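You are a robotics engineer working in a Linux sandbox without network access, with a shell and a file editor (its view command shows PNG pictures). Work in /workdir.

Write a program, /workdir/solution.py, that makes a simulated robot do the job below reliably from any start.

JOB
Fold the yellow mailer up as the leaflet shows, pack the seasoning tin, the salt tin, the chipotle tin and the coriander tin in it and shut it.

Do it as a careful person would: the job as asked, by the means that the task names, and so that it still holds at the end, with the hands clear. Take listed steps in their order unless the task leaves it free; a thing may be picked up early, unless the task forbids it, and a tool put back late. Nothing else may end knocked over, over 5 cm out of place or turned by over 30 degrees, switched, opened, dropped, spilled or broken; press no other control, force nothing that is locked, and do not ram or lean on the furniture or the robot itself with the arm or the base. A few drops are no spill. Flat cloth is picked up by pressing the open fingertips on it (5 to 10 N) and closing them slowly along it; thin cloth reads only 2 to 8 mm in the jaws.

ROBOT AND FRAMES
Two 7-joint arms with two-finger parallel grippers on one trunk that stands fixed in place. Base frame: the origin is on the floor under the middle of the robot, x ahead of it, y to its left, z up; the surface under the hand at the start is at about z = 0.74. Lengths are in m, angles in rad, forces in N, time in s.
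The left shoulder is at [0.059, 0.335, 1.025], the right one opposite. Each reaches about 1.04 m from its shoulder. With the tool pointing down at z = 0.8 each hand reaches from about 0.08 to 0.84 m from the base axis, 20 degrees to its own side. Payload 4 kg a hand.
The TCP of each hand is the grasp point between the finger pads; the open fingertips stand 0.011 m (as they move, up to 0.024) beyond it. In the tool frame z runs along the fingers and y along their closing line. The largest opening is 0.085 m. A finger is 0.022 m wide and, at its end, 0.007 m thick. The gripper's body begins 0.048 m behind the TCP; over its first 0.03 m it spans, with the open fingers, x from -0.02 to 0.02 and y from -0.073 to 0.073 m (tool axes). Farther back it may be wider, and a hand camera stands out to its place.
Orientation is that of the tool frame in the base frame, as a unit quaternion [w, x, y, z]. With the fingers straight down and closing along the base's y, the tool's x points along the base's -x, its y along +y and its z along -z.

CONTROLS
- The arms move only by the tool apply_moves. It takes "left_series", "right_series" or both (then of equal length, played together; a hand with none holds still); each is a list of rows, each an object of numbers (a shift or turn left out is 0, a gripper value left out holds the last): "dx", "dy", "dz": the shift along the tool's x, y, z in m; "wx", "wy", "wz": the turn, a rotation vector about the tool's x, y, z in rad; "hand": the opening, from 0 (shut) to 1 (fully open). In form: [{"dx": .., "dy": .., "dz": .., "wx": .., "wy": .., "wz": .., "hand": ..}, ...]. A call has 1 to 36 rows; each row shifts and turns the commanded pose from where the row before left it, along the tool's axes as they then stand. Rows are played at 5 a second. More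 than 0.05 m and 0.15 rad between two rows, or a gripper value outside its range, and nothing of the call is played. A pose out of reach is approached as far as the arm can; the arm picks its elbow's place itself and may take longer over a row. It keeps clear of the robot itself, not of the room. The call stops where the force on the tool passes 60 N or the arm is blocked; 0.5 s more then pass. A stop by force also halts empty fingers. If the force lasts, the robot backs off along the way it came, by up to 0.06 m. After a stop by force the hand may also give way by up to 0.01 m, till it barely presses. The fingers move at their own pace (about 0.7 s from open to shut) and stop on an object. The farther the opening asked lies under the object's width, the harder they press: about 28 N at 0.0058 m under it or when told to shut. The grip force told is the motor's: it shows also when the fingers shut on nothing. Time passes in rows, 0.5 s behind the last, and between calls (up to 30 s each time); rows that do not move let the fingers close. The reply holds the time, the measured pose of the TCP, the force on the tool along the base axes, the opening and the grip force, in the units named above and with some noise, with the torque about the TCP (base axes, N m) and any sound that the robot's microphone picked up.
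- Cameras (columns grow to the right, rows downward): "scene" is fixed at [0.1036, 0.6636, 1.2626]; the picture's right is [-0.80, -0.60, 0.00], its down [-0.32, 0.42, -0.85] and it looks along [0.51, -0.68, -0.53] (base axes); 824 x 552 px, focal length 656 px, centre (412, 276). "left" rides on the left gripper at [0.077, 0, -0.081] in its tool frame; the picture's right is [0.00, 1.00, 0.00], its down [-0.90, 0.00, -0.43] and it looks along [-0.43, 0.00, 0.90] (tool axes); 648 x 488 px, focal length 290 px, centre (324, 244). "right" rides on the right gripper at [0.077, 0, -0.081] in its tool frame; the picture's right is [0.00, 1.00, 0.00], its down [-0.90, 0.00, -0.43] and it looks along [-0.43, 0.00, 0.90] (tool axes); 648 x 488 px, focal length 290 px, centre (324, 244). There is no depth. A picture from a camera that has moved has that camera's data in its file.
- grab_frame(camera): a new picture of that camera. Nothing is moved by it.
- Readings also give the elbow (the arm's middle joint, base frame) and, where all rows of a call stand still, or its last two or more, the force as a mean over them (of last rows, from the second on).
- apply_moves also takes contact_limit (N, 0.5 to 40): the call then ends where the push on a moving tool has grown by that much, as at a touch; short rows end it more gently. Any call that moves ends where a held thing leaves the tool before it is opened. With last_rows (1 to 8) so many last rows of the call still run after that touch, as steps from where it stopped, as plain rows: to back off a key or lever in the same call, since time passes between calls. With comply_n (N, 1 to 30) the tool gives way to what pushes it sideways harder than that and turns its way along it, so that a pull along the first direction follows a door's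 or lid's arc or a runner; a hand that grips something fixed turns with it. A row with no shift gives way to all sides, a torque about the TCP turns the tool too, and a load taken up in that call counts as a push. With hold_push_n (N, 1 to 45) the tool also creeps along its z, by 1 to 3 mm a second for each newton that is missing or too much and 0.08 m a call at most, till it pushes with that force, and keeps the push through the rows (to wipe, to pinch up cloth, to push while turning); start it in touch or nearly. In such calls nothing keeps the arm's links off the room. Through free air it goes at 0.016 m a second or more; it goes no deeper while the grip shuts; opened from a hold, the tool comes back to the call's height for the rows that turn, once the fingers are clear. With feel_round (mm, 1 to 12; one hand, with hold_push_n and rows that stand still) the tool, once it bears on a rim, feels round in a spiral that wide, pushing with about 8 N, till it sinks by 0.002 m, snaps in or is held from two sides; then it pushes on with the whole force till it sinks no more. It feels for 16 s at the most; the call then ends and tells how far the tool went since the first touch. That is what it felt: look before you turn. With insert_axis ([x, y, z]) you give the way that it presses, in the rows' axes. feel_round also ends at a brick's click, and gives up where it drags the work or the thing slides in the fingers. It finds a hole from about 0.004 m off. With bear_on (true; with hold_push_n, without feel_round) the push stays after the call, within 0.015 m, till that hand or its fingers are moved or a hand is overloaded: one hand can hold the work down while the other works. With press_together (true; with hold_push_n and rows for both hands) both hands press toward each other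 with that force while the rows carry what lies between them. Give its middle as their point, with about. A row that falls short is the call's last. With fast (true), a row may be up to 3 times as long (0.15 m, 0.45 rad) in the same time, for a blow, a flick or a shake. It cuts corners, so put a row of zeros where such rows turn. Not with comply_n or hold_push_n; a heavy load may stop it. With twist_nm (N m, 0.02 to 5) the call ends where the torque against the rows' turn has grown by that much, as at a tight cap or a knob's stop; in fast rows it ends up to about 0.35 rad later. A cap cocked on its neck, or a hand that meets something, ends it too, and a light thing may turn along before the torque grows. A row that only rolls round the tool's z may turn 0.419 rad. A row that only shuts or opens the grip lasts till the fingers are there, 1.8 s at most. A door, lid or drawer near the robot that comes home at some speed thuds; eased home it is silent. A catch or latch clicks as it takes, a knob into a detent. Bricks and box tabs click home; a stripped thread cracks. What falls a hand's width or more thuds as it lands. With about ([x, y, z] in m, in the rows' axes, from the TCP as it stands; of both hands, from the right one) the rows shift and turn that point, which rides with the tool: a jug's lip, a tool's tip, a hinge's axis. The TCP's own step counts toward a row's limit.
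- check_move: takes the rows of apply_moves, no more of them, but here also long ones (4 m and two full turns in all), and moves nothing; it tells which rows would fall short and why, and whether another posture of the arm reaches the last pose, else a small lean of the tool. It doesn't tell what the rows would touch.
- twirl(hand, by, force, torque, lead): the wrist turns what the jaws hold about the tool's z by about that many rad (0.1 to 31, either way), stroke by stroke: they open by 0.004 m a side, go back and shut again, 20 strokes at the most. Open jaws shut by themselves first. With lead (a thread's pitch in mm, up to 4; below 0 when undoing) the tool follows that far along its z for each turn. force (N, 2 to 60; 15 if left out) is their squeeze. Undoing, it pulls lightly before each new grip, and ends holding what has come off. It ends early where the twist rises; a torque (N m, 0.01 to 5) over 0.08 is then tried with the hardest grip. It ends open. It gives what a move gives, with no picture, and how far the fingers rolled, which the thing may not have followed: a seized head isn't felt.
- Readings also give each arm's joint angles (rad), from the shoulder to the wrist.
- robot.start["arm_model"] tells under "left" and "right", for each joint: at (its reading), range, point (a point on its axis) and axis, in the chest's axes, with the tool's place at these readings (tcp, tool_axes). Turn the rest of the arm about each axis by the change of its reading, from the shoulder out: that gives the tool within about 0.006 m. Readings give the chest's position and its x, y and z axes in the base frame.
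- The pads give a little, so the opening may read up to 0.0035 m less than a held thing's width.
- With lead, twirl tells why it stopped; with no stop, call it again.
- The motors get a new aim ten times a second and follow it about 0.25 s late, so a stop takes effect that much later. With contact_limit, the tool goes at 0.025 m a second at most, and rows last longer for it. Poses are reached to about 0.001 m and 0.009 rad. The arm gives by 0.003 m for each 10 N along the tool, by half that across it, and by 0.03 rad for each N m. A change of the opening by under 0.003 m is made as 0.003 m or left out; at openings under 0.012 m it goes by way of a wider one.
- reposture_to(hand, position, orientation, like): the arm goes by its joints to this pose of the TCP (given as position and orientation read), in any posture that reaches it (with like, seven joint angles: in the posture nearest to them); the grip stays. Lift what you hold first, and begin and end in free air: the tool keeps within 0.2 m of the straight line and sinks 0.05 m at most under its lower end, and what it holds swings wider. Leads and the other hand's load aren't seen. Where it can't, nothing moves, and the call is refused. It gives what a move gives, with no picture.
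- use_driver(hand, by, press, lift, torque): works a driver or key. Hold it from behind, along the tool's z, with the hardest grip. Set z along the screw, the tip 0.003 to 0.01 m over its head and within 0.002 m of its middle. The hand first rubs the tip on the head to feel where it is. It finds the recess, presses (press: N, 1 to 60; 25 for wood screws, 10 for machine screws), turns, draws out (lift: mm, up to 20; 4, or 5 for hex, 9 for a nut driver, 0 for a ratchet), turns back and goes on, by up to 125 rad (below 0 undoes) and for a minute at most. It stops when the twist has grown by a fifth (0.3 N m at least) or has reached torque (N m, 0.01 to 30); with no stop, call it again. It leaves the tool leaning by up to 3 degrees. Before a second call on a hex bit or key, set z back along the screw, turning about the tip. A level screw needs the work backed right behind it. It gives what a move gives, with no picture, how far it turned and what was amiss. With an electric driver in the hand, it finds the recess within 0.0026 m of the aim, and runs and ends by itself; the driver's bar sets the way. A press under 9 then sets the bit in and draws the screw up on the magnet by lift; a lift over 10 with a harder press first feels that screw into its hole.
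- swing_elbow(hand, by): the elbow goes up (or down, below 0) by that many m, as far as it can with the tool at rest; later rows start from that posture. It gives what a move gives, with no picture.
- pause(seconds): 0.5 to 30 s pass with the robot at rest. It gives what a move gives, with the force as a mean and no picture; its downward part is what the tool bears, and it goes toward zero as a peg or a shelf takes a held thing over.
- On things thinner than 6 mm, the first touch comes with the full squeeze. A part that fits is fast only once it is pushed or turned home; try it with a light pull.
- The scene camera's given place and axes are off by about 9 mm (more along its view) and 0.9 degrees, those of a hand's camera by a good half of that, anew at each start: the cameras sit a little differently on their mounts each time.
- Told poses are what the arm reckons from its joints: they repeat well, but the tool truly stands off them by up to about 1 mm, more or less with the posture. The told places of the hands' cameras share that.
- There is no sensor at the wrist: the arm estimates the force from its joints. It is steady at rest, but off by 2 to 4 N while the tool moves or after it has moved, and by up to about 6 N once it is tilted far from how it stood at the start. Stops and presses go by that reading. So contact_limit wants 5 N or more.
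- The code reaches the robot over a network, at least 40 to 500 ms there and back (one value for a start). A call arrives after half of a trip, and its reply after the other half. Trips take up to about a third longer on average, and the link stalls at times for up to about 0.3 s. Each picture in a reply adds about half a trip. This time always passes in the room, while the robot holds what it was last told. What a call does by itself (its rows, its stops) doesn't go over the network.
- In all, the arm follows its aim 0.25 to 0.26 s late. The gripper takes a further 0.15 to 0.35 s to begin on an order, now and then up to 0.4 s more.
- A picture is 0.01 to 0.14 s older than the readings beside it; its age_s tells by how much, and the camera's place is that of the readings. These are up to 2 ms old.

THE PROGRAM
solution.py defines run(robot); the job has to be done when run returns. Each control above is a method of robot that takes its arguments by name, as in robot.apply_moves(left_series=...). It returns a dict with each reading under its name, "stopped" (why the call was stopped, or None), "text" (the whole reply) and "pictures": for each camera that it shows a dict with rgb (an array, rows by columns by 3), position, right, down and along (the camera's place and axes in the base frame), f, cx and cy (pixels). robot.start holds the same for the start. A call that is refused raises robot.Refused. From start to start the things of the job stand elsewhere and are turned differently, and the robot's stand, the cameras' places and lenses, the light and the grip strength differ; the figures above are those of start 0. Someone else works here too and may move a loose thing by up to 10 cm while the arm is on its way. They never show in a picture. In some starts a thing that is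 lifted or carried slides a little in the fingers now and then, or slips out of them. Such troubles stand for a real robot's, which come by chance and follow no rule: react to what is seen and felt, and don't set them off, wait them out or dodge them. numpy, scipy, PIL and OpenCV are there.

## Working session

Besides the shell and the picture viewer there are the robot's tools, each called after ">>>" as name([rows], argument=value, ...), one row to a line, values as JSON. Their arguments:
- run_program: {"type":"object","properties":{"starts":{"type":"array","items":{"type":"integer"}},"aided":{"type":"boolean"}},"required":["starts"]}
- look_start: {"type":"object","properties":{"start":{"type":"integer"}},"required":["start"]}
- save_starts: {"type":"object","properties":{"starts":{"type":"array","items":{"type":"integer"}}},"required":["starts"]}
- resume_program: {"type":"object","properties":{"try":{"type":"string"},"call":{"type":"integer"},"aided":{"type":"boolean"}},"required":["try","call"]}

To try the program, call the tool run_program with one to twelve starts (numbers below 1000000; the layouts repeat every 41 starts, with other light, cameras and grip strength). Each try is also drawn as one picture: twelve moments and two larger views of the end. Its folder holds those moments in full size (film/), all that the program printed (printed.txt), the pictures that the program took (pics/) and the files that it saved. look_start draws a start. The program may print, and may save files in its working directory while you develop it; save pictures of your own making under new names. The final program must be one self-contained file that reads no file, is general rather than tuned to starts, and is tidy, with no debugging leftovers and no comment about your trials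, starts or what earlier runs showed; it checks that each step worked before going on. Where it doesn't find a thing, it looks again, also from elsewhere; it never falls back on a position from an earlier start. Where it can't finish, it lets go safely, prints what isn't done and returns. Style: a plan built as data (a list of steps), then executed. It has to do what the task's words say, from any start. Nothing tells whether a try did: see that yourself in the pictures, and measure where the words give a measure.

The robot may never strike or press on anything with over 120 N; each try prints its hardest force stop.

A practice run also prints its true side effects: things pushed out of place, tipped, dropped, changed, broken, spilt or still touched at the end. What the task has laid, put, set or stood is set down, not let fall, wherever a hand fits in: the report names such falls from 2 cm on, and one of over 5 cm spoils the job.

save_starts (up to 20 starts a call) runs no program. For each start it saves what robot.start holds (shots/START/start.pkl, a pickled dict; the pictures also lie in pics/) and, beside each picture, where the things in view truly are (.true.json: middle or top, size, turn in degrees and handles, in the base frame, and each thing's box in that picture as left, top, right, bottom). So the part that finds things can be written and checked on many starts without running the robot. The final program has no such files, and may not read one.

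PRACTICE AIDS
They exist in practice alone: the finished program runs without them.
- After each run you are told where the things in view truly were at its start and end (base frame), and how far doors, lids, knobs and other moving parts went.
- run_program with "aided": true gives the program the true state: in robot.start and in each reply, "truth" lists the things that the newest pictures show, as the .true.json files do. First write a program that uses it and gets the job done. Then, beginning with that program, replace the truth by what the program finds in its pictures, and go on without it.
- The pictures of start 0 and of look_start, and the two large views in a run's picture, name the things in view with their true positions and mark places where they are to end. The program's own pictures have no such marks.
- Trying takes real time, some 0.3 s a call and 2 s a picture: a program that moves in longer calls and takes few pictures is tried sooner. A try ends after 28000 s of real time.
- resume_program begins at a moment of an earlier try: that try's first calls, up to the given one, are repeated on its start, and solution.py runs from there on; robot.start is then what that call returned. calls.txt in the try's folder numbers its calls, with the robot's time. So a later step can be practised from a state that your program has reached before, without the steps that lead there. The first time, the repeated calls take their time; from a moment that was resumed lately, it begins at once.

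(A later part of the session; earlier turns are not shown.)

```bash
cd /workdir && ls && cat build.sh && wc -l src/*.py
```

```text
L
__pycache__
build.sh
data.py
dev.py
devrun.py
final.py
g2.py
geo.py
kit.py
model.py
mont.py
pics
rec.py
runs
shots
solution.py
src
st1.py
st2.py
st3.py
start0
summ.py
t1.py
t2.py
#!/bin/bash
cd /workdir; cat src/[a-z]_*.py > final.py; python3 -c "import final"
  140 src/a_geo.py
  152 src/b_arms.py
  344 src/c_eyes.py
  113 src/d_job.py
  272 src/e_prepare.py
  362 src/f_fold.py
   58 src/g_plan.py
 1441 total
```

```bash
cd /workdir && cat src/a_geo.py src/b_arms.py
```

```text
"""Folds a flat mailer into a box, packs four tins in it and shuts it.

Lengths are in mm and angles in degrees. The world frame has X to the robot's right, Y ahead and Z up from
the table. The mailer's frame has its origin under the middle of the floor and Y toward the lid. A side is
+1 (right) or -1 (left); hand poses are written for the right hand and mirrored for the left.
"""
import re
from collections import namedtuple
from functools import partial

import cv2
import numpy as np
from scipy.optimize import least_squares
from scipy.spatial.transform import Rotation

RIGHT, LEFT = 1, -1
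SIDES = (RIGHT, LEFT)
NAME = {RIGHT: "right", LEFT: "left"}


class Trouble(Exception):
    """A step did not go as planned."""


# ---------------------------------------------------------------- geometry

def vec(*values):
    return np.array(values, float)


def rotation(rotvec):
    return Rotation.from_rotvec(rotvec).as_matrix()


def rotvec(matrix):
    return Rotation.from_matrix(matrix).as_rotvec()


def rot_x(angle):
    return rotation([np.radians(angle), 0, 0])


def rot_y(angle):
    return rotation([0, np.radians(angle), 0])


def rot_z(angle):
    return rotation([0, 0, np.radians(angle)])


def unit(angle):
    return vec(np.cos(np.radians(angle)), np.sin(np.radians(angle)))


def wrap(angle, period=360):
    return (angle + period / 2) % period - period / 2


def rectangle(x0, x1, y0, y1):
    return [(x0, y0), (x1, y0), (x1, y1), (x0, y1)]


BASE_TO_WORLD = rot_z(90)
TABLE = vec(0, 0, 740)


def to_world(position):
    return BASE_TO_WORLD @ (1000 * np.asarray(position, float)) - TABLE


# ---------------------------------------------------------------- the mailer and the tins

BOARD = 2.8
HALF_DEPTH = 51.4
Panel = namedtuple("Panel", "parent hinge outward outline")


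def part(name, side):
    return f"{NAME[side]} {name}"


def make_panels():
    """The blank's convex panels as they lie flat, each hinged to its parent."""
    flap = [(73, 208.9), (73, 245), (68, 256), (58, 260)]
    ear = [(84.9, 54), (128, 54), (132, 58), (132, 92), (107, 106), (84.9, 106)]
    wing = [(77.2, 112), (89, 115), (101, 122), (111, 131), (119, 141), (125, 153), (125, 178), (92, 201), (77.2, 204)]
    inner = [(153.2, -49), (209.5, -46), (209.5, 46), (153.2, 49)]
    table = [("floor", None, None, None, rectangle(-88.3, 88.3, -51.4, 51.4)),
             ("front", "floor", (0, -51.4), (0, -1), rectangle(-85, 85, -109.5, -51.4)),
             ("back", "floor", (0, 51.4), (0, 1), rectangle(-85, 85, 51.4, 109.2)),
             ("lid", "back", (0, 109.2), (0, 1), rectangle(-77.2, 77.2, 109.2, 208.9)),
             ("flap", "lid", (0, 208.9), (0, 1), flap + [(-x, y) for x, y in flap[::-1]])]
    for side in SIDES:
        for name, parent, outline in (("back ear", "back", ear),
                                      ("front ear", "front", [(x, -y) for x, y in ear]),
                                      ("wing", "lid", wing),
                                      ("outer", "floor", rectangle(88.3, 146.3, -52.5, 52.5)),
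                                      ("top", part("outer", side), rectangle(146.3, 153.2, -49, 49)),
                                      ("inner", part("top", side), inner)):
            table.append((part(name, side), parent, (side * outline[0][0], 0), (side, 0),
                          [(side * x, y) for x, y in outline]))
    panels = {}
    for name, parent, hinge, outward, outline in table:
        outline = np.array(outline, float)
        if cv2.contourArea(outline.astype(np.float32), oriented=True) < 0:
            outline = outline[::-1]
        panels[name] = Panel(parent, hinge, outward, outline)
    return panels


PANELS = make_panels()
TINS = {"seasoning": (34, 70), "chipotle": (34, 70), "salt": (32, 60), "coriander": (32, 60)}
TIN_HEIGHT = 18


def fold(angles):
    """Rotation and shift that carry each panel from the flat blank to its place at these crease angles."""
    frames = {"floor": (np.eye(3), np.zeros(3))}
    for name, panel in PANELS.items():
        if panel.parent:
            axes, shift = frames[panel.parent]
            if angles.get(name):
                turn = rotation(np.radians(angles[name]) * vec(panel.outward[1], -panel.outward[0], 0))
                hinge = vec(*panel.hinge, BOARD / 2)
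                axes, shift = axes @ turn, shift + axes @ (hinge - turn @ hinge)
            frames[name] = (axes, shift)
    return frames


def spot(angles, name, x, y):
    """Where the blank's point (x, y) on a panel gets to."""
    axes, shift = fold(angles)[name]
    return axes @ vec(x, y, BOARD / 2) + shift


def place_points(place, points):
    """Points of a frame that stands at place = (X, Y, yaw), in the world."""
    return points @ rot_z(place[2]).T + vec(place[0], place[1], 0)




# ---------------------------------------------------------------- the arms

Pose = namedtuple("Pose", "tip axes gap")
FULL_GAP = 85
DOWN = np.diag([-1.0, 1.0, -1.0])
ELBOW_OUT = [-0.3, 0.5, -0.8, 1.5, 0.35, 1.4, 2.6]


def tool(side, yaw, azimuth=0, lean=0):
    """Fingers down. Yaw 0 has the camera inward, 90 in front. Azimuth 0 leans the hand outward, 90 ahead."""
    if side == LEFT:
        yaw, azimuth = 180 - yaw, 180 - azimuth
    return rot_z(azimuth) @ rot_y(lean) @ rot_z(yaw - azimuth) @ DOWN


def pose(side, x, y, z, yaw=0, azimuth=0, lean=0, gap=0):
    return Pose(vec(side * x, y, z), tool(side, yaw, azimuth, lean), gap)


def attitude(side, axes):
    """The tool's lean (a rotation vector) and its yaw, counted within the wrist's range, in radians."""
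    _, _, z, w = Rotation.from_matrix(axes @ DOWN).as_quat()
    middle = -50 if side == RIGHT else 230
    yaw = middle + wrap(np.degrees(2 * np.arctan2(z, w)) - middle)
    return vec(*rotvec(axes @ DOWN @ rot_z(-yaw))[:2], np.radians(yaw))


def shifted(p, x=0, y=0, z=0):
    return p._replace(tip=p.tip + vec(x, y, z))


def drawn_back(p, distance):
    return p._replace(tip=p.tip - distance * p.axes[:, 2])


def fingertips(gap):
    """From the TCP to the middle between the fingertips, in the tool's axes."""
    return vec(0, 0, np.sqrt(57.5 ** 2 - (gap / 2 - 5.7) ** 2) - 33)


def tcp(p):
    return p.tip - p.axes @ fingertips(p.gap)


class Arms:
    """Moves the fingertips through poses in the world and keeps the newest readings."""

    def __init__(self, robot):
        self.robot = robot
        self.reply = robot.start
        self.clicks = 0
        self.aim = {side: self.measured(side) for side in SIDES}

    def call(self, control, **arguments):
        reply = getattr(self.robot, control)(**arguments)
        self.clicks += "click" in reply["text"]
        if "left_position" in reply:
            self.reply = reply
        return reply

    def measured(self, side):
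        reading = lambda name: self.reply[f"{NAME[side]}_{name}"]
        axes = BASE_TO_WORLD @ Rotation.from_quat(np.roll(reading("orientation"), -1)).as_matrix()
        gap = min(1000 * reading("finger_gap"), FULL_GAP)
        return Pose(to_world(reading("position")) + axes @ fingertips(gap), axes, gap)

    def force(self, side):
        return BASE_TO_WORLD @ vec(*self.reply[f"{NAME[side]}_force"])

    def adopt(self, side):
        """Takes the measured pose for the commanded one, as the robot does after a stop."""
        now, gap = self.measured(side), self.aim[side].gap
        self.aim[side] = Pose(tcp(now) + now.axes @ fingertips(gap), now.axes, gap)

    def wait(self, seconds):
        self.call("pause", seconds=seconds)

    def divide(self, paths, step, ramp):
        """The paths as rows of poses no farther apart than step."""
        rows, last = [], {side: self.aim[side] for side in paths}
        for goals in zip(*paths.values()):
            goals = dict(zip(paths, goals))
            turns = {side: attitude(side, goals[side].axes) - attitude(side, last[side].axes) for side in paths}
            length = max(max(np.linalg.norm(tcp(goals[side]) - tcp(last[side])) / step,
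                             np.linalg.norm(turns[side]) / 0.12) for side in paths)
            count = max(1, int(np.ceil(length - 1e-6)))
            for share in np.arange(1, count + 1) / count:
                row = {}
                for side, goal in goals.items():
                    start = last[side]
                    *lean, yaw = attitude(side, start.axes) + share * turns[side]
                    axes = rotation([*lean, 0]) @ rotation([0, 0, yaw]) @ DOWN
                    gap = start.gap + share * (goal.gap - start.gap) if ramp else goal.gap
                    row[side] = Pose(tcp(start) + share * (tcp(goal) - tcp(start)) + axes @ fingertips(gap), axes, gap)
                rows.append(row)
            last = goals
        return rows

    def series(self, side, rows):
        series, last = [], self.aim[side]
        for row in rows:
            goal = row[side]
            shift = last.axes.T @ (tcp(goal) - tcp(last)) / 1000
            values = [*shift, *rotvec(last.axes.T @ goal.axes), np.clip(goal.gap / FULL_GAP, 0, 1)]
            series.append(dict(zip(("dx", "dy", "dz", "wx", "wy", "wz", "hand"), map(float, values))))
            last = goal
        return series

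    def move(self, paths, step=40, ramp=False, **options):
        """Plays paths = {side: poses}. Returns whether a touch that the options asked for ended them."""
        rows = self.divide(paths, step, ramp)
        while rows:
            played = rows[:36]
            reply = self.call("apply_moves", **options,
                              **{f"{NAME[side]}_series": self.series(side, played) for side in paths})
            stop = reply["stopped"]
            if stop:
                number = re.search(r"stopped in row (\d+)", reply["text"])
                played = played[:max(1, int(number.group(1)))] if number else played
            self.aim.update(played[-1])
            rows = rows[len(played):]
            missed = [side for side in paths if np.linalg.norm(tcp(self.measured(side)) - tcp(self.aim[side])) > 6]
            short = "out of reach" in reply["text"]
            if stop or short:
                for side in paths:
                    self.adopt(side)
            if stop and "held thing" in stop:
                rows = self.divide({side: [played[-1][side]] for side in paths}, step, ramp) + rows
            elif stop and "as was asked" in stop:
                return True
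            elif stop or (short and missed):
                raise Trouble(stop or "a pose is out of reach")
        return False

    def reaches(self, side, poses):
        rows = self.divide({side: poses}, 100, False)
        rows = rows[::-1][::1 + len(rows) // 36][::-1]
        return "short" not in self.call("check_move", **{f"{NAME[side]}_series": self.series(side, rows)})["text"]

    def reposture(self, side, goal):
        """Goes to a pose in free air by the joints, so that the elbow is out and the wrist unwound."""
        position = BASE_TO_WORLD.T @ (tcp(goal) + TABLE) / 1000
        orientation = np.roll(Rotation.from_matrix(BASE_TO_WORLD.T @ goal.axes).as_quat(), 1)
        try:
            self.call("reposture_to", hand=NAME[side], position=position.tolist(),
                      orientation=orientation.tolist(), like=ELBOW_OUT)
        except self.robot.Refused:
            return False
        self.adopt(side)
        return True
```

```bash
cd /workdir && cat src/c_eyes.py src/d_job.py
```

```text
# ---------------------------------------------------------------- pictures

def disc(radius):
    return cv2.getStructuringElement(cv2.MORPH_ELLIPSE, (2 * radius + 1, 2 * radius + 1))


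def wood_colour(pictures):
    """The table's colour in one camera: the commonest one that is warm but not yellow."""
    pixels = np.vstack([picture["rgb"][::4, ::4].reshape(-1, 3) for picture in pictures]) + 1.0
    shares = pixels / pixels[:, :1]
    warm = (shares[:, 2] > 0.42) & (shares[:, 2] < 0.82) & (pixels[:, 0] > 70)
    return np.median(shares[warm], axis=0) * np.median(pixels[warm, 0])


class Shot:
    """A hand camera's picture, sorted by colour relative to the table's."""

    def __init__(self, picture, side, wood, mount_error):
        self.side = side
        self.told_place = to_world(picture["position"])
        self.told_axes = BASE_TO_WORLD @ np.column_stack([picture[axis] for axis in ("right", "down", "along")])
        self.focal, self.centre = picture["f"], vec(picture["cx"], picture["cy"]) - 0.5
        self.mount(mount_error)
        rgb = cv2.GaussianBlur(picture["rgb"].astype(np.float32), (0, 0), 0.7) / wood.astype(np.float32)
        red, green, blue = np.moveaxis(rgb + 0.02, 2, 0)
        warm, cool = np.log(red / green), np.log(blue / green)
        plain = (abs(warm) < 0.12) & (cool > -0.33) & (cool < 0.12) & (green > 0.4)
        exposure = np.median(green[plain]) if plain.mean() > 0.03 else 1.0
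        light = green / exposure
        self.yellow = ((green - blue) / exposure).astype(np.float32)
        self.wood = plain & (light > 0.45)
        self.board = (cool < -0.7) & (warm > -0.15) & (warm < 0.45) & (light > 0.15)
        dark = (light < 0.33) & ~self.board
        self.hidden = cv2.dilate(cv2.morphologyEx(dark.astype(np.uint8), cv2.MORPH_OPEN, disc(5)), disc(3))
        self.label = (cool > 0.08) & (abs(warm) < 0.3) & (light > 0.85)
        self.lids = {"seasoning": (warm > 0.8) & (red > 0.25 * exposure),
                     "salt": (warm < -0.4) & (cool < -0.3) & (light > 0.2),
                     "coriander": (warm < -0.4) & (cool > 0.35) & (light > 0.15),
                     "chipotle": (warm > 0.12) & (warm < 0.7) & (light > 0.12) & (light < 0.72)}

    def mount(self, error):
        self.place = self.told_place + self.told_axes @ error[:3]
        self.axes = self.told_axes @ rotation(np.radians(error[3:]))

    def project(self, points):
        local = (points - self.place) @ self.axes
        return self.centre + self.focal * local[..., :2] / np.maximum(local[..., 2:], 1e-3)

    def rays(self, pixels):
        return np.column_stack([(pixels - self.centre) / self.focal, np.ones(len(pixels))]) @ self.axes.T

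    @staticmethod
    def read(image, pixels, outside=0):
        """The image's values at a two-dimensional array of pixel places."""
        pixels = np.clip(pixels, -100, 5000).astype(np.float32)
        return cv2.remap(image.astype(np.float32), pixels, None, cv2.INTER_LINEAR, borderValue=outside)


def grid(xs, ys, height):
    x, y = np.meshgrid(xs, ys)
    return np.dstack([x, y, np.full(x.shape, float(height))])


def overlay(shots, points, *layers):
    """Each layer of the pictures at a grid of points, averaged over the pictures in which a point shows."""
    sums, count = [0] * len(layers), 0
    for shot in shots:
        pixels = shot.project(points)
        shown = 1 - shot.read(shot.hidden, pixels, outside=1)
        count = count + shown
        sums = [total + shown * shot.read(layer(shot), pixels) for total, layer in zip(sums, layers)]
    return [total / np.maximum(count, 1) for total in sums]


# ---------------------------------------------------------------- finding the mailer

Rim = namedtuple("Rim", "panel point outward")
PANEL_NAMES = list(PANELS)


def panel_edges(name):
    """Each edge of a panel: its ends, its outward normal, and whether it is cut rather than creased."""
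    outline = PANELS[name].outline
    creases = [(vec(*p.hinge), vec(*p.outward)) for key, p in PANELS.items() if p.parent and name in (key, p.parent)]
    for start, end in zip(outline, np.roll(outline, -1, axis=0)):
        normal = vec(end[1] - start[1], start[0] - end[0]) / np.linalg.norm(end - start)
        creased = any(abs((start - at) @ out) + abs((end - at) @ out) < 1 for at, out in creases)
        along_ears = name in ("front", "back") and normal[1] == 0
        yield start, end, normal, not (creased or along_ears)


def make_rim(spacing=5):
    samples = []
    for index, name in enumerate(PANELS):
        for start, end, normal, _ in panel_edges(name):
            count = max(1, int(np.linalg.norm(end - start) / spacing))
            samples += [(index, start + (end - start) * (i + 0.5) / count, normal) for i in range(count)]
    return Rim(*map(np.array, zip(*samples)))


def make_slabs():
    """Each panel as planes (normal, offset) that bound it, and which of these are cut edges."""
    slabs = []
    for name in PANELS:
        planes = [(0, 0, 1, BOARD, False), (0, 0, -1, 0, False)]
        planes += [(*normal, 0, normal @ start, cut) for start, _, normal, cut in panel_edges(name)]
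        planes = np.array(planes, float)
        slabs.append((planes[:, :3], planes[:, 3], planes[:, 4] > 0))
    return slabs


RIM, SLABS = make_rim(), make_slabs()


def world_frames(place, angles):
    turn = rot_z(place[2])
    frames = fold(angles)
    axes = np.array([turn @ frames[name][0] for name in PANELS])
    return axes, place_points(place, np.array([frames[name][1] for name in PANELS]))


def cast(frames, origin, rays):
    """For each ray the panel whose yellow it meets first, or -1 for a cut edge or nothing."""
    nearest, met = np.full(len(rays), np.inf), np.full(len(rays), -1)
    for index, (axes, shift, (normals, offsets, cut)) in enumerate(zip(*frames, SLABS)):
        rate = rays @ (axes @ normals.T) + 1e-12
        reach = (offsets - normals @ (axes.T @ (origin - shift))) / rate
        entries = np.where(rate < 0, reach, -np.inf)
        entry = entries.max(axis=1)
        hit = (entry < np.where(rate > 0, reach, np.inf).min(axis=1)) & (entry > 0) & (entry < nearest)
        nearest[hit] = entry[hit]
        met[hit] = np.where(cut[entries[hit].argmax(axis=1)], -1, index)
    return met


def carry(frames, panel, points):
    return np.einsum("nij,nj->ni", frames[0][panel], points) + frames[1][panel]


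Match = namedtuple("Match", "panel point normal pixel found")


def match_rim(shot, frames, window, chosen=slice(None)):
    """Where the yellow should end in a picture, and the nearest places within a window where it does."""
    panel, point, outward = (column[chosen] for column in RIM)
    facing = np.einsum("ni,ni->n", frames[0][:, :, 2], shot.place - frames[1]) > BOARD / 2
    point = np.column_stack([point, BOARD * facing[panel]])
    flat = np.zeros((len(panel), 1))
    pixel, beyond, along = (shot.project(carry(frames, panel, point + step)) for step in (
        0, np.hstack([outward, flat]), np.hstack([-outward[:, 1:], outward[:, :1], flat])))
    normal = (along - pixel)[:, ::-1] * (1, -1)
    normal *= np.sign(np.einsum("ni,ni->n", normal, beyond - pixel))[:, None]
    normal /= np.linalg.norm(normal, axis=1, keepdims=True) + 1e-9
    keep = shot.read(shot.hidden, pixel[None], outside=1)[0] < 0.5
    keep &= ((pixel > 8) & (pixel < 2 * shot.centre - 8)).all(axis=1)
    keep &= (carry(frames, panel, point) - shot.place) @ shot.axes[:, 2] > 110
    keep[keep] = cast(frames, shot.place, shot.rays((pixel - 2.5 * normal)[keep])) == panel[keep]
    keep[keep] = cast(frames, shot.place, shot.rays((pixel + 1.2 * normal)[keep])) < 0
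    panel, point, normal, pixel = panel[keep], point[keep], normal[keep], pixel[keep]
    if not len(panel):
        return Match(panel, point, normal, pixel, np.zeros(0, bool))
    offsets = np.arange(-window - 2, window + 2.01, 0.5)
    profile = shot.read(shot.yellow, pixel[:, None] + offsets[:, None] * normal[:, None])
    drop = profile[:, :-4] - profile[:, 4:]
    offsets = offsets[2:-2]
    peaks = (drop[:, 1:-1] >= drop[:, :-2]) & (drop[:, 1:-1] >= drop[:, 2:])
    peaks &= (drop[:, 1:-1] > 0.22 * profile[:, 1:-5]) & (drop[:, 1:-1] > 0.05) & (profile[:, 1:-5] > 0.14)
    best = 1 + (peaks * np.sqrt(abs(drop[:, 1:-1])) * np.exp(-(offsets[1:-1] / window) ** 2)).argmax(axis=1)
    before, peak, after = (drop[np.arange(len(best)), best + i] for i in (-1, 0, 1))
    offset = offsets[best] + np.clip(0.25 * (after - before) / (2 * peak - before - after + 1e-9), -0.5, 0.5)
    return Match(panel, point, normal, pixel + offset[:, None] * normal, peaks.any(axis=1))


def search_place(shots, angles, xs, ys, yaws):
    """The place on a grid at which the mailer covers the most yellow and the least bare table."""
    middles = np.array([panel.outline.mean(axis=0) for panel in PANELS.values()])
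    panel = RIM.panel[::7]
    inset = 0.85 * RIM.point[::7] + 0.15 * middles[panel]
    points = carry(world_frames((0, 0, 0), angles), panel, np.column_stack([inset, np.full(len(panel), BOARD)]))
    places = grid(xs, ys, 0).reshape(-1, 1, 3)
    weights = [shot.board.astype(np.float32) - shot.wood for shot in shots]
    scores = np.array([sum(shot.read(weight, shot.project(places + points @ rot_z(yaw).T)).sum(axis=1)
                           for shot, weight in zip(shots, weights)) for yaw in yaws])
    turn, spot_index = np.unravel_index(scores.argmax(), scores.shape)
    return vec(*places[spot_index, 0, :2], yaws[turn])


def span(middle, reach, step):
    return middle + np.arange(-reach, reach + step / 2, step)


def find_place(shots, angles, around, reach, turn):
    for distance, step, angle, angle_step in ((reach, 20, turn, 10), (25, 5, 10, 2.5)):
        around = search_place(shots, angles, span(around[0], distance, step), span(around[1], distance, step),
                              span(around[2], angle, angle_step))
    return around


def fit_mailer(shots, place, angles, free=(), windows=(10, 5, 2.5), chosen=slice(None), errors=None):
    """Refines the place and the free creases on the yellow's edges; also the cameras' mounts, if given."""
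    def unpack(x):
        if errors is not None:
            for side, error in zip(SIDES, x[-12:].reshape(2, 6)):
                errors[side] = error
            for shot in shots:
                shot.mount(errors[shot.side])
        return x[:3], {**angles, **dict(zip(free, x[3:]))}

    def misfit(x, matches):
        frames = world_frames(*unpack(x))
        gaps = [np.einsum("ni,ni->n", shot.project(carry(frames, m.panel, m.point)) - m.pixel, m.normal)[m.found]
                for shot, m in zip(shots, matches)]
        return np.concatenate(gaps + [(x - first) / leeway])

    first = vec(*place, *(angles.get(name, 0) for name in free))
    leeway = vec(30, 30, 10, *[12] * len(free))
    if errors is not None:
        first = np.concatenate([first, errors[RIGHT], errors[LEFT]])
        leeway = np.concatenate([leeway, 2 * [10, 10, 10, 2, 2, 2]])
    x = first
    for window in windows:
        frames = world_frames(*unpack(x))
        matches = [match_rim(shot, frames, window, chosen) for shot in shots]
        x = least_squares(misfit, x, args=(matches,), loss="cauchy", f_scale=window / 4, max_nfev=12, xtol=1e-5).x
    return unpack(x)


def agreement(shots, place, angles, chosen=slice(None), window=2.0):
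    """How many of the expected edge points are found in the pictures, and how many are expected."""
    frames = world_frames(place, angles)
    found = np.concatenate([match_rim(shot, frames, window, chosen).found for shot in shots])
    return int(found.sum()), len(found)


def carried_by(name):
    names = [name]
    for other, panel in PANELS.items():
        if panel.parent in names:
            names.append(other)
    return np.isin(RIM.panel, [PANEL_NAMES.index(other) for other in names])


def scan_crease(shots, place, angles, name, low, high):
    """The angle of a crease at which its panels' edges are best borne out."""
    def merit(angle):
        found, expected = agreement(shots, place, {**angles, name: angle}, chosen, 3.0)
        return found - 0.4 * expected - 0.02 * abs(angle - angles.get(name, 0))
    chosen = carried_by(name)
    return max(np.arange(low, high + 1, 2.5 if name in ("back", "lid") else 5), key=merit)


# ---------------------------------------------------------------- finding the tins and the free table

Tin = namedtuple("Tin", "place score")


def tin_pattern(name, yaw, cell):
    """What a tin's top looks like: coloured ends round a white label, and neither outside."""
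    width, length = TINS[name]
    steps = span(0, cell * round(48 / cell), cell)
    across, along = np.moveaxis(abs(grid(steps, steps, 0) @ rot_z(yaw))[..., :2], 2, 0)
    inside = lambda w, l: np.clip(np.minimum(w / 2 - across, l / 2 - along) / cell + 0.5, 0, 1)
    top, label = inside(width, length), inside(width - 4, 0.65 * length)
    ends, ring = top - label, inside(width + 12, length + 12) - top
    ends, label, ring = (area / area.sum() for area in (ends, label, ring))
    return np.float32(ends - 0.5 * ring - 0.7 * label), np.float32(label - 0.5 * ring - 0.7 * ends)


def search_tin(shots, name, xs, ys, yaws, height):
    colour, white = overlay(shots, grid(xs, ys, height), lambda shot: shot.lids[name], lambda shot: shot.label)
    best = Tin(None, -1)
    for yaw in yaws:
        responses = [cv2.filter2D(np.float32(layer), -1, pattern, borderType=cv2.BORDER_CONSTANT)
                     for layer, pattern in zip((colour, white), tin_pattern(name, yaw, xs[1] - xs[0]))]
        scores = np.sqrt(np.maximum(responses[0], 0) * np.maximum(responses[1], 0))
        row, column = np.unravel_index(scores.argmax(), scores.shape)
        if scores[row, column] > best.score:
            best = Tin(vec(xs[column], ys[row], yaw), scores[row, column])
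    return best


def find_tin(shots, name, around, reach, height=TIN_HEIGHT):
    """The place of a tin whose top is at this height, or None."""
    x, y, yaw = search_tin(shots, name, span(around[0], reach[0] + 45, 3), span(around[1], reach[1] + 45, 3),
                           span(0, 90, 12), height).place
    tin = search_tin(shots, name, span(x, 55, 1), span(y, 55, 1), span(yaw, 10, 1.25), height)
    return tin.place if tin.score > 0.45 else None


class TableMap:
    """The free table top as a raster, with its front edge and the foot of whatever stands at the back."""
    CELL = 5
    XS, YS = span(0, 700, CELL), span(550, 500, CELL)

    def __init__(self, shots, covered):
        wood, = overlay(shots, grid(self.XS, self.YS, 0), lambda shot: shot.wood)
        covered = cv2.dilate(covered, disc(3))
        bare = (covered == 0) & (abs(self.XS) < 500)
        rows = (wood ** 2 * bare).sum(axis=1) / bare.sum(axis=1)
        self.edge = self.YS[1 + (rows[3:90] - rows[:87]).argmax()]
        free = np.uint8((wood > 0.45) | (covered > 0)) * np.uint8(self.YS[:, None] > self.edge)
        free = cv2.morphologyEx(cv2.morphologyEx(free, cv2.MORPH_CLOSE, disc(2)), cv2.MORPH_OPEN, disc(4))
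        _, labels, stats, _ = cv2.connectedComponentsWithStats(free)
        self.free = np.uint8(labels == 1 + stats[1:, cv2.CC_STAT_AREA].argmax())
        blocked = (self.free == 0) & (self.YS[:, None] > self.edge + 300)
        self.back = self.YS[blocked[:, abs(self.XS) < 150].any(axis=1)].min(initial=self.YS[-1])
        self.to_blocked = self.distances(np.uint8(blocked))
        self.to_rim = self.distances(1 - self.free)

    @classmethod
    def distances(cls, mask):
        return cls.CELL * cv2.distanceTransform(1 - mask, cv2.DIST_L2, 5)

    @classmethod
    def cells(cls, points):
        cells = np.round((np.asarray(points)[..., :2] - (cls.XS[0], cls.YS[0])) / cls.CELL).astype(np.int32)
        return np.clip(cells, 0, (len(cls.XS) - 1, len(cls.YS) - 1)).astype(np.int32)

    @classmethod
    def value(cls, raster, points):
        cells = cls.cells(points)
        return raster[cells[..., 1], cells[..., 0]]

    @classmethod
    def cover(cls, polygons):
        mask = np.zeros((len(cls.YS), len(cls.XS)), np.uint8)
        for polygon in polygons:
            cv2.fillConvexPoly(mask, cls.cells(polygon), 1)
        return mask


def lay(place, outline):
    return place_points(place, np.column_stack([outline, np.zeros(len(outline))]))[:, :2]


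def blank_outlines(place):
    return [lay(place, panel.outline) for panel in PANELS.values()]


def tin_outline(name, place, margin=0):
    x, y = vec(*TINS[name]) / 2 + margin
    return lay(place, rectangle(-x, x, -y, y))


# ---------------------------------------------------------------- what is known, and moves in the mailer's frame

def rest_pose(side):
    return pose(side, 200, -20, 190, 78, 0, 18)


def touch(angles, name, x, y, axes, off=0):
    """The pose in which the shut fingertips touch a panel's outer face at the blank's point (x, y)."""
    normal = -fold(angles)[name][0][:, 2]
    across, along = abs(axes.T @ normal)[:2]
    stand_off = BOARD / 2 + 9 * across + 4.5 * along + 2 * np.hypot(across, along) + off
    return Pose(spot(angles, name, x, y) + normal * stand_off, axes, 0)


class Job:
    def __init__(self, robot):
        self.arms = Arms(robot)
        self.wood = {}
        self.mount_errors = {side: np.zeros(6) for side in SIDES}
        self.table = None
        self.place = None
        self.angles = {}
        self.locked = set()
        self.tins = {}
        self.packed = set()

    def angle(self, name):
        return self.angles.get(name, 0)

    def picture(self, side):
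        return self.arms.call("grab_frame", camera=NAME[side])["pictures"][NAME[side]]

    def shots(self, sides=SIDES):
        return [Shot(self.picture(side), side, self.wood[side], self.mount_errors[side]) for side in sides]

    def look(self, scans=(), sides=SIDES):
        """Measures the mailer anew; scans = {crease: (low, high)} are searched over their whole range.
        Returns how far the mailer had moved."""
        shots, scans = self.shots(sides), dict(scans)
        known = ~np.any([carried_by(name) for name in scans] + [RIM.panel < 0], axis=0)

        def share(place):
            found, expected = agreement(shots, place, self.angles, known, 3.0)
            return found / (expected + 10)

        place = fit_mailer(shots, self.place, self.angles, chosen=known)[0]
        if share(place) < 0.55:
            elsewhere = find_place(shots, self.angles, self.place, 120, 40)
            place = max(place, fit_mailer(shots, elsewhere, self.angles, chosen=known)[0], key=share)
        if share(place) < 0.3:
            raise Trouble("the mailer is not seen as it should be")
        angles = dict(self.angles)
        for name, (low, high) in scans.items():
            angles[name] = scan_crease(shots, place, angles, name, low, high)
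        before = self.place
        self.place, self.angles = fit_mailer(shots, place, angles, [n for n in angles if n not in self.locked], (5, 3, 2))
        return np.linalg.norm(self.place[:2] - before[:2]) + 2 * abs(wrap(self.place[2] - before[2]))

    def in_mailer(self, p):
        turn = rot_z(-self.place[2])
        return Pose(turn @ (p.tip - vec(*self.place[:2], 0)), turn @ p.axes, p.gap)

    def in_world(self, p):
        return Pose(place_points(self.place, p.tip), rot_z(self.place[2]) @ p.axes, p.gap)

    def aim(self, side):
        return self.in_mailer(self.arms.aim[side])

    def together(self, paths, step=40, **options):
        return self.arms.move({side: [self.in_world(p) for p in poses] for side, poses in paths.items()}, step, **options)

    def go(self, side, poses, step=40, **options):
        return self.together({side: poses}, step, **options)

    def lift(self, side, height, step=40):
        self.go(side, [shifted(self.aim(side), z=height)], step)

    def draw_back(self, side, distance):
        self.go(side, [drawn_back(self.aim(side), distance)])

    def set_gap(self, side, gap):
        self.go(side, [self.aim(side)._replace(gap=gap)] * 3)

    def rest(self, *sides):
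        self.together({side: [rest_pose(side)] for side in sides or SIDES})

    def hold(self, side, p, depth, approach=()):
        """Presses the fingertips on flat board at the pose's x and y, where a last look shows it to be."""
        height = BOARD + 11 * abs(p.axes[2, 0]) + (p.gap / 2 + 6.5) * abs(p.axes[2, 1])
        p = p._replace(tip=vec(*p.tip[:2], height))
        self.go(side, [*approach] or [shifted(p, z=95)])
        if self.look(sides=[-side]) > 25:
            raise Trouble("the mailer has been moved")
        self.go(side, [shifted(p, z=6)], 20)
        self.go(side, [shifted(p, z=-depth)], 8)
        if abs(self.in_mailer(self.arms.measured(side)).tip[2] - height) > 8:
            raise Trouble("the holding fingers did not land on the board")

    def get_clear(self):
        """Lets go and takes both hands up and aside."""
        for side in SIDES:
            self.arms.adopt(side)
            p = self.arms.aim[side]
            if p.tip[2] < 200:
                p = drawn_back(p, 70)
                self.arms.move({side: [p, shifted(p, z=max(0, 200 - p.tip[2]))]}, 15)
        for side in sorted(SIDES, key=lambda side: -side * self.arms.aim[side].tip[0]):
            goal = self.in_world(rest_pose(side))
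            self.arms.move({side: [self.arms.aim[side]._replace(tip=goal.tip + vec(0, 0, 60))]})
            self.arms.reposture(side, shifted(goal, z=60))
        self.rest()
```

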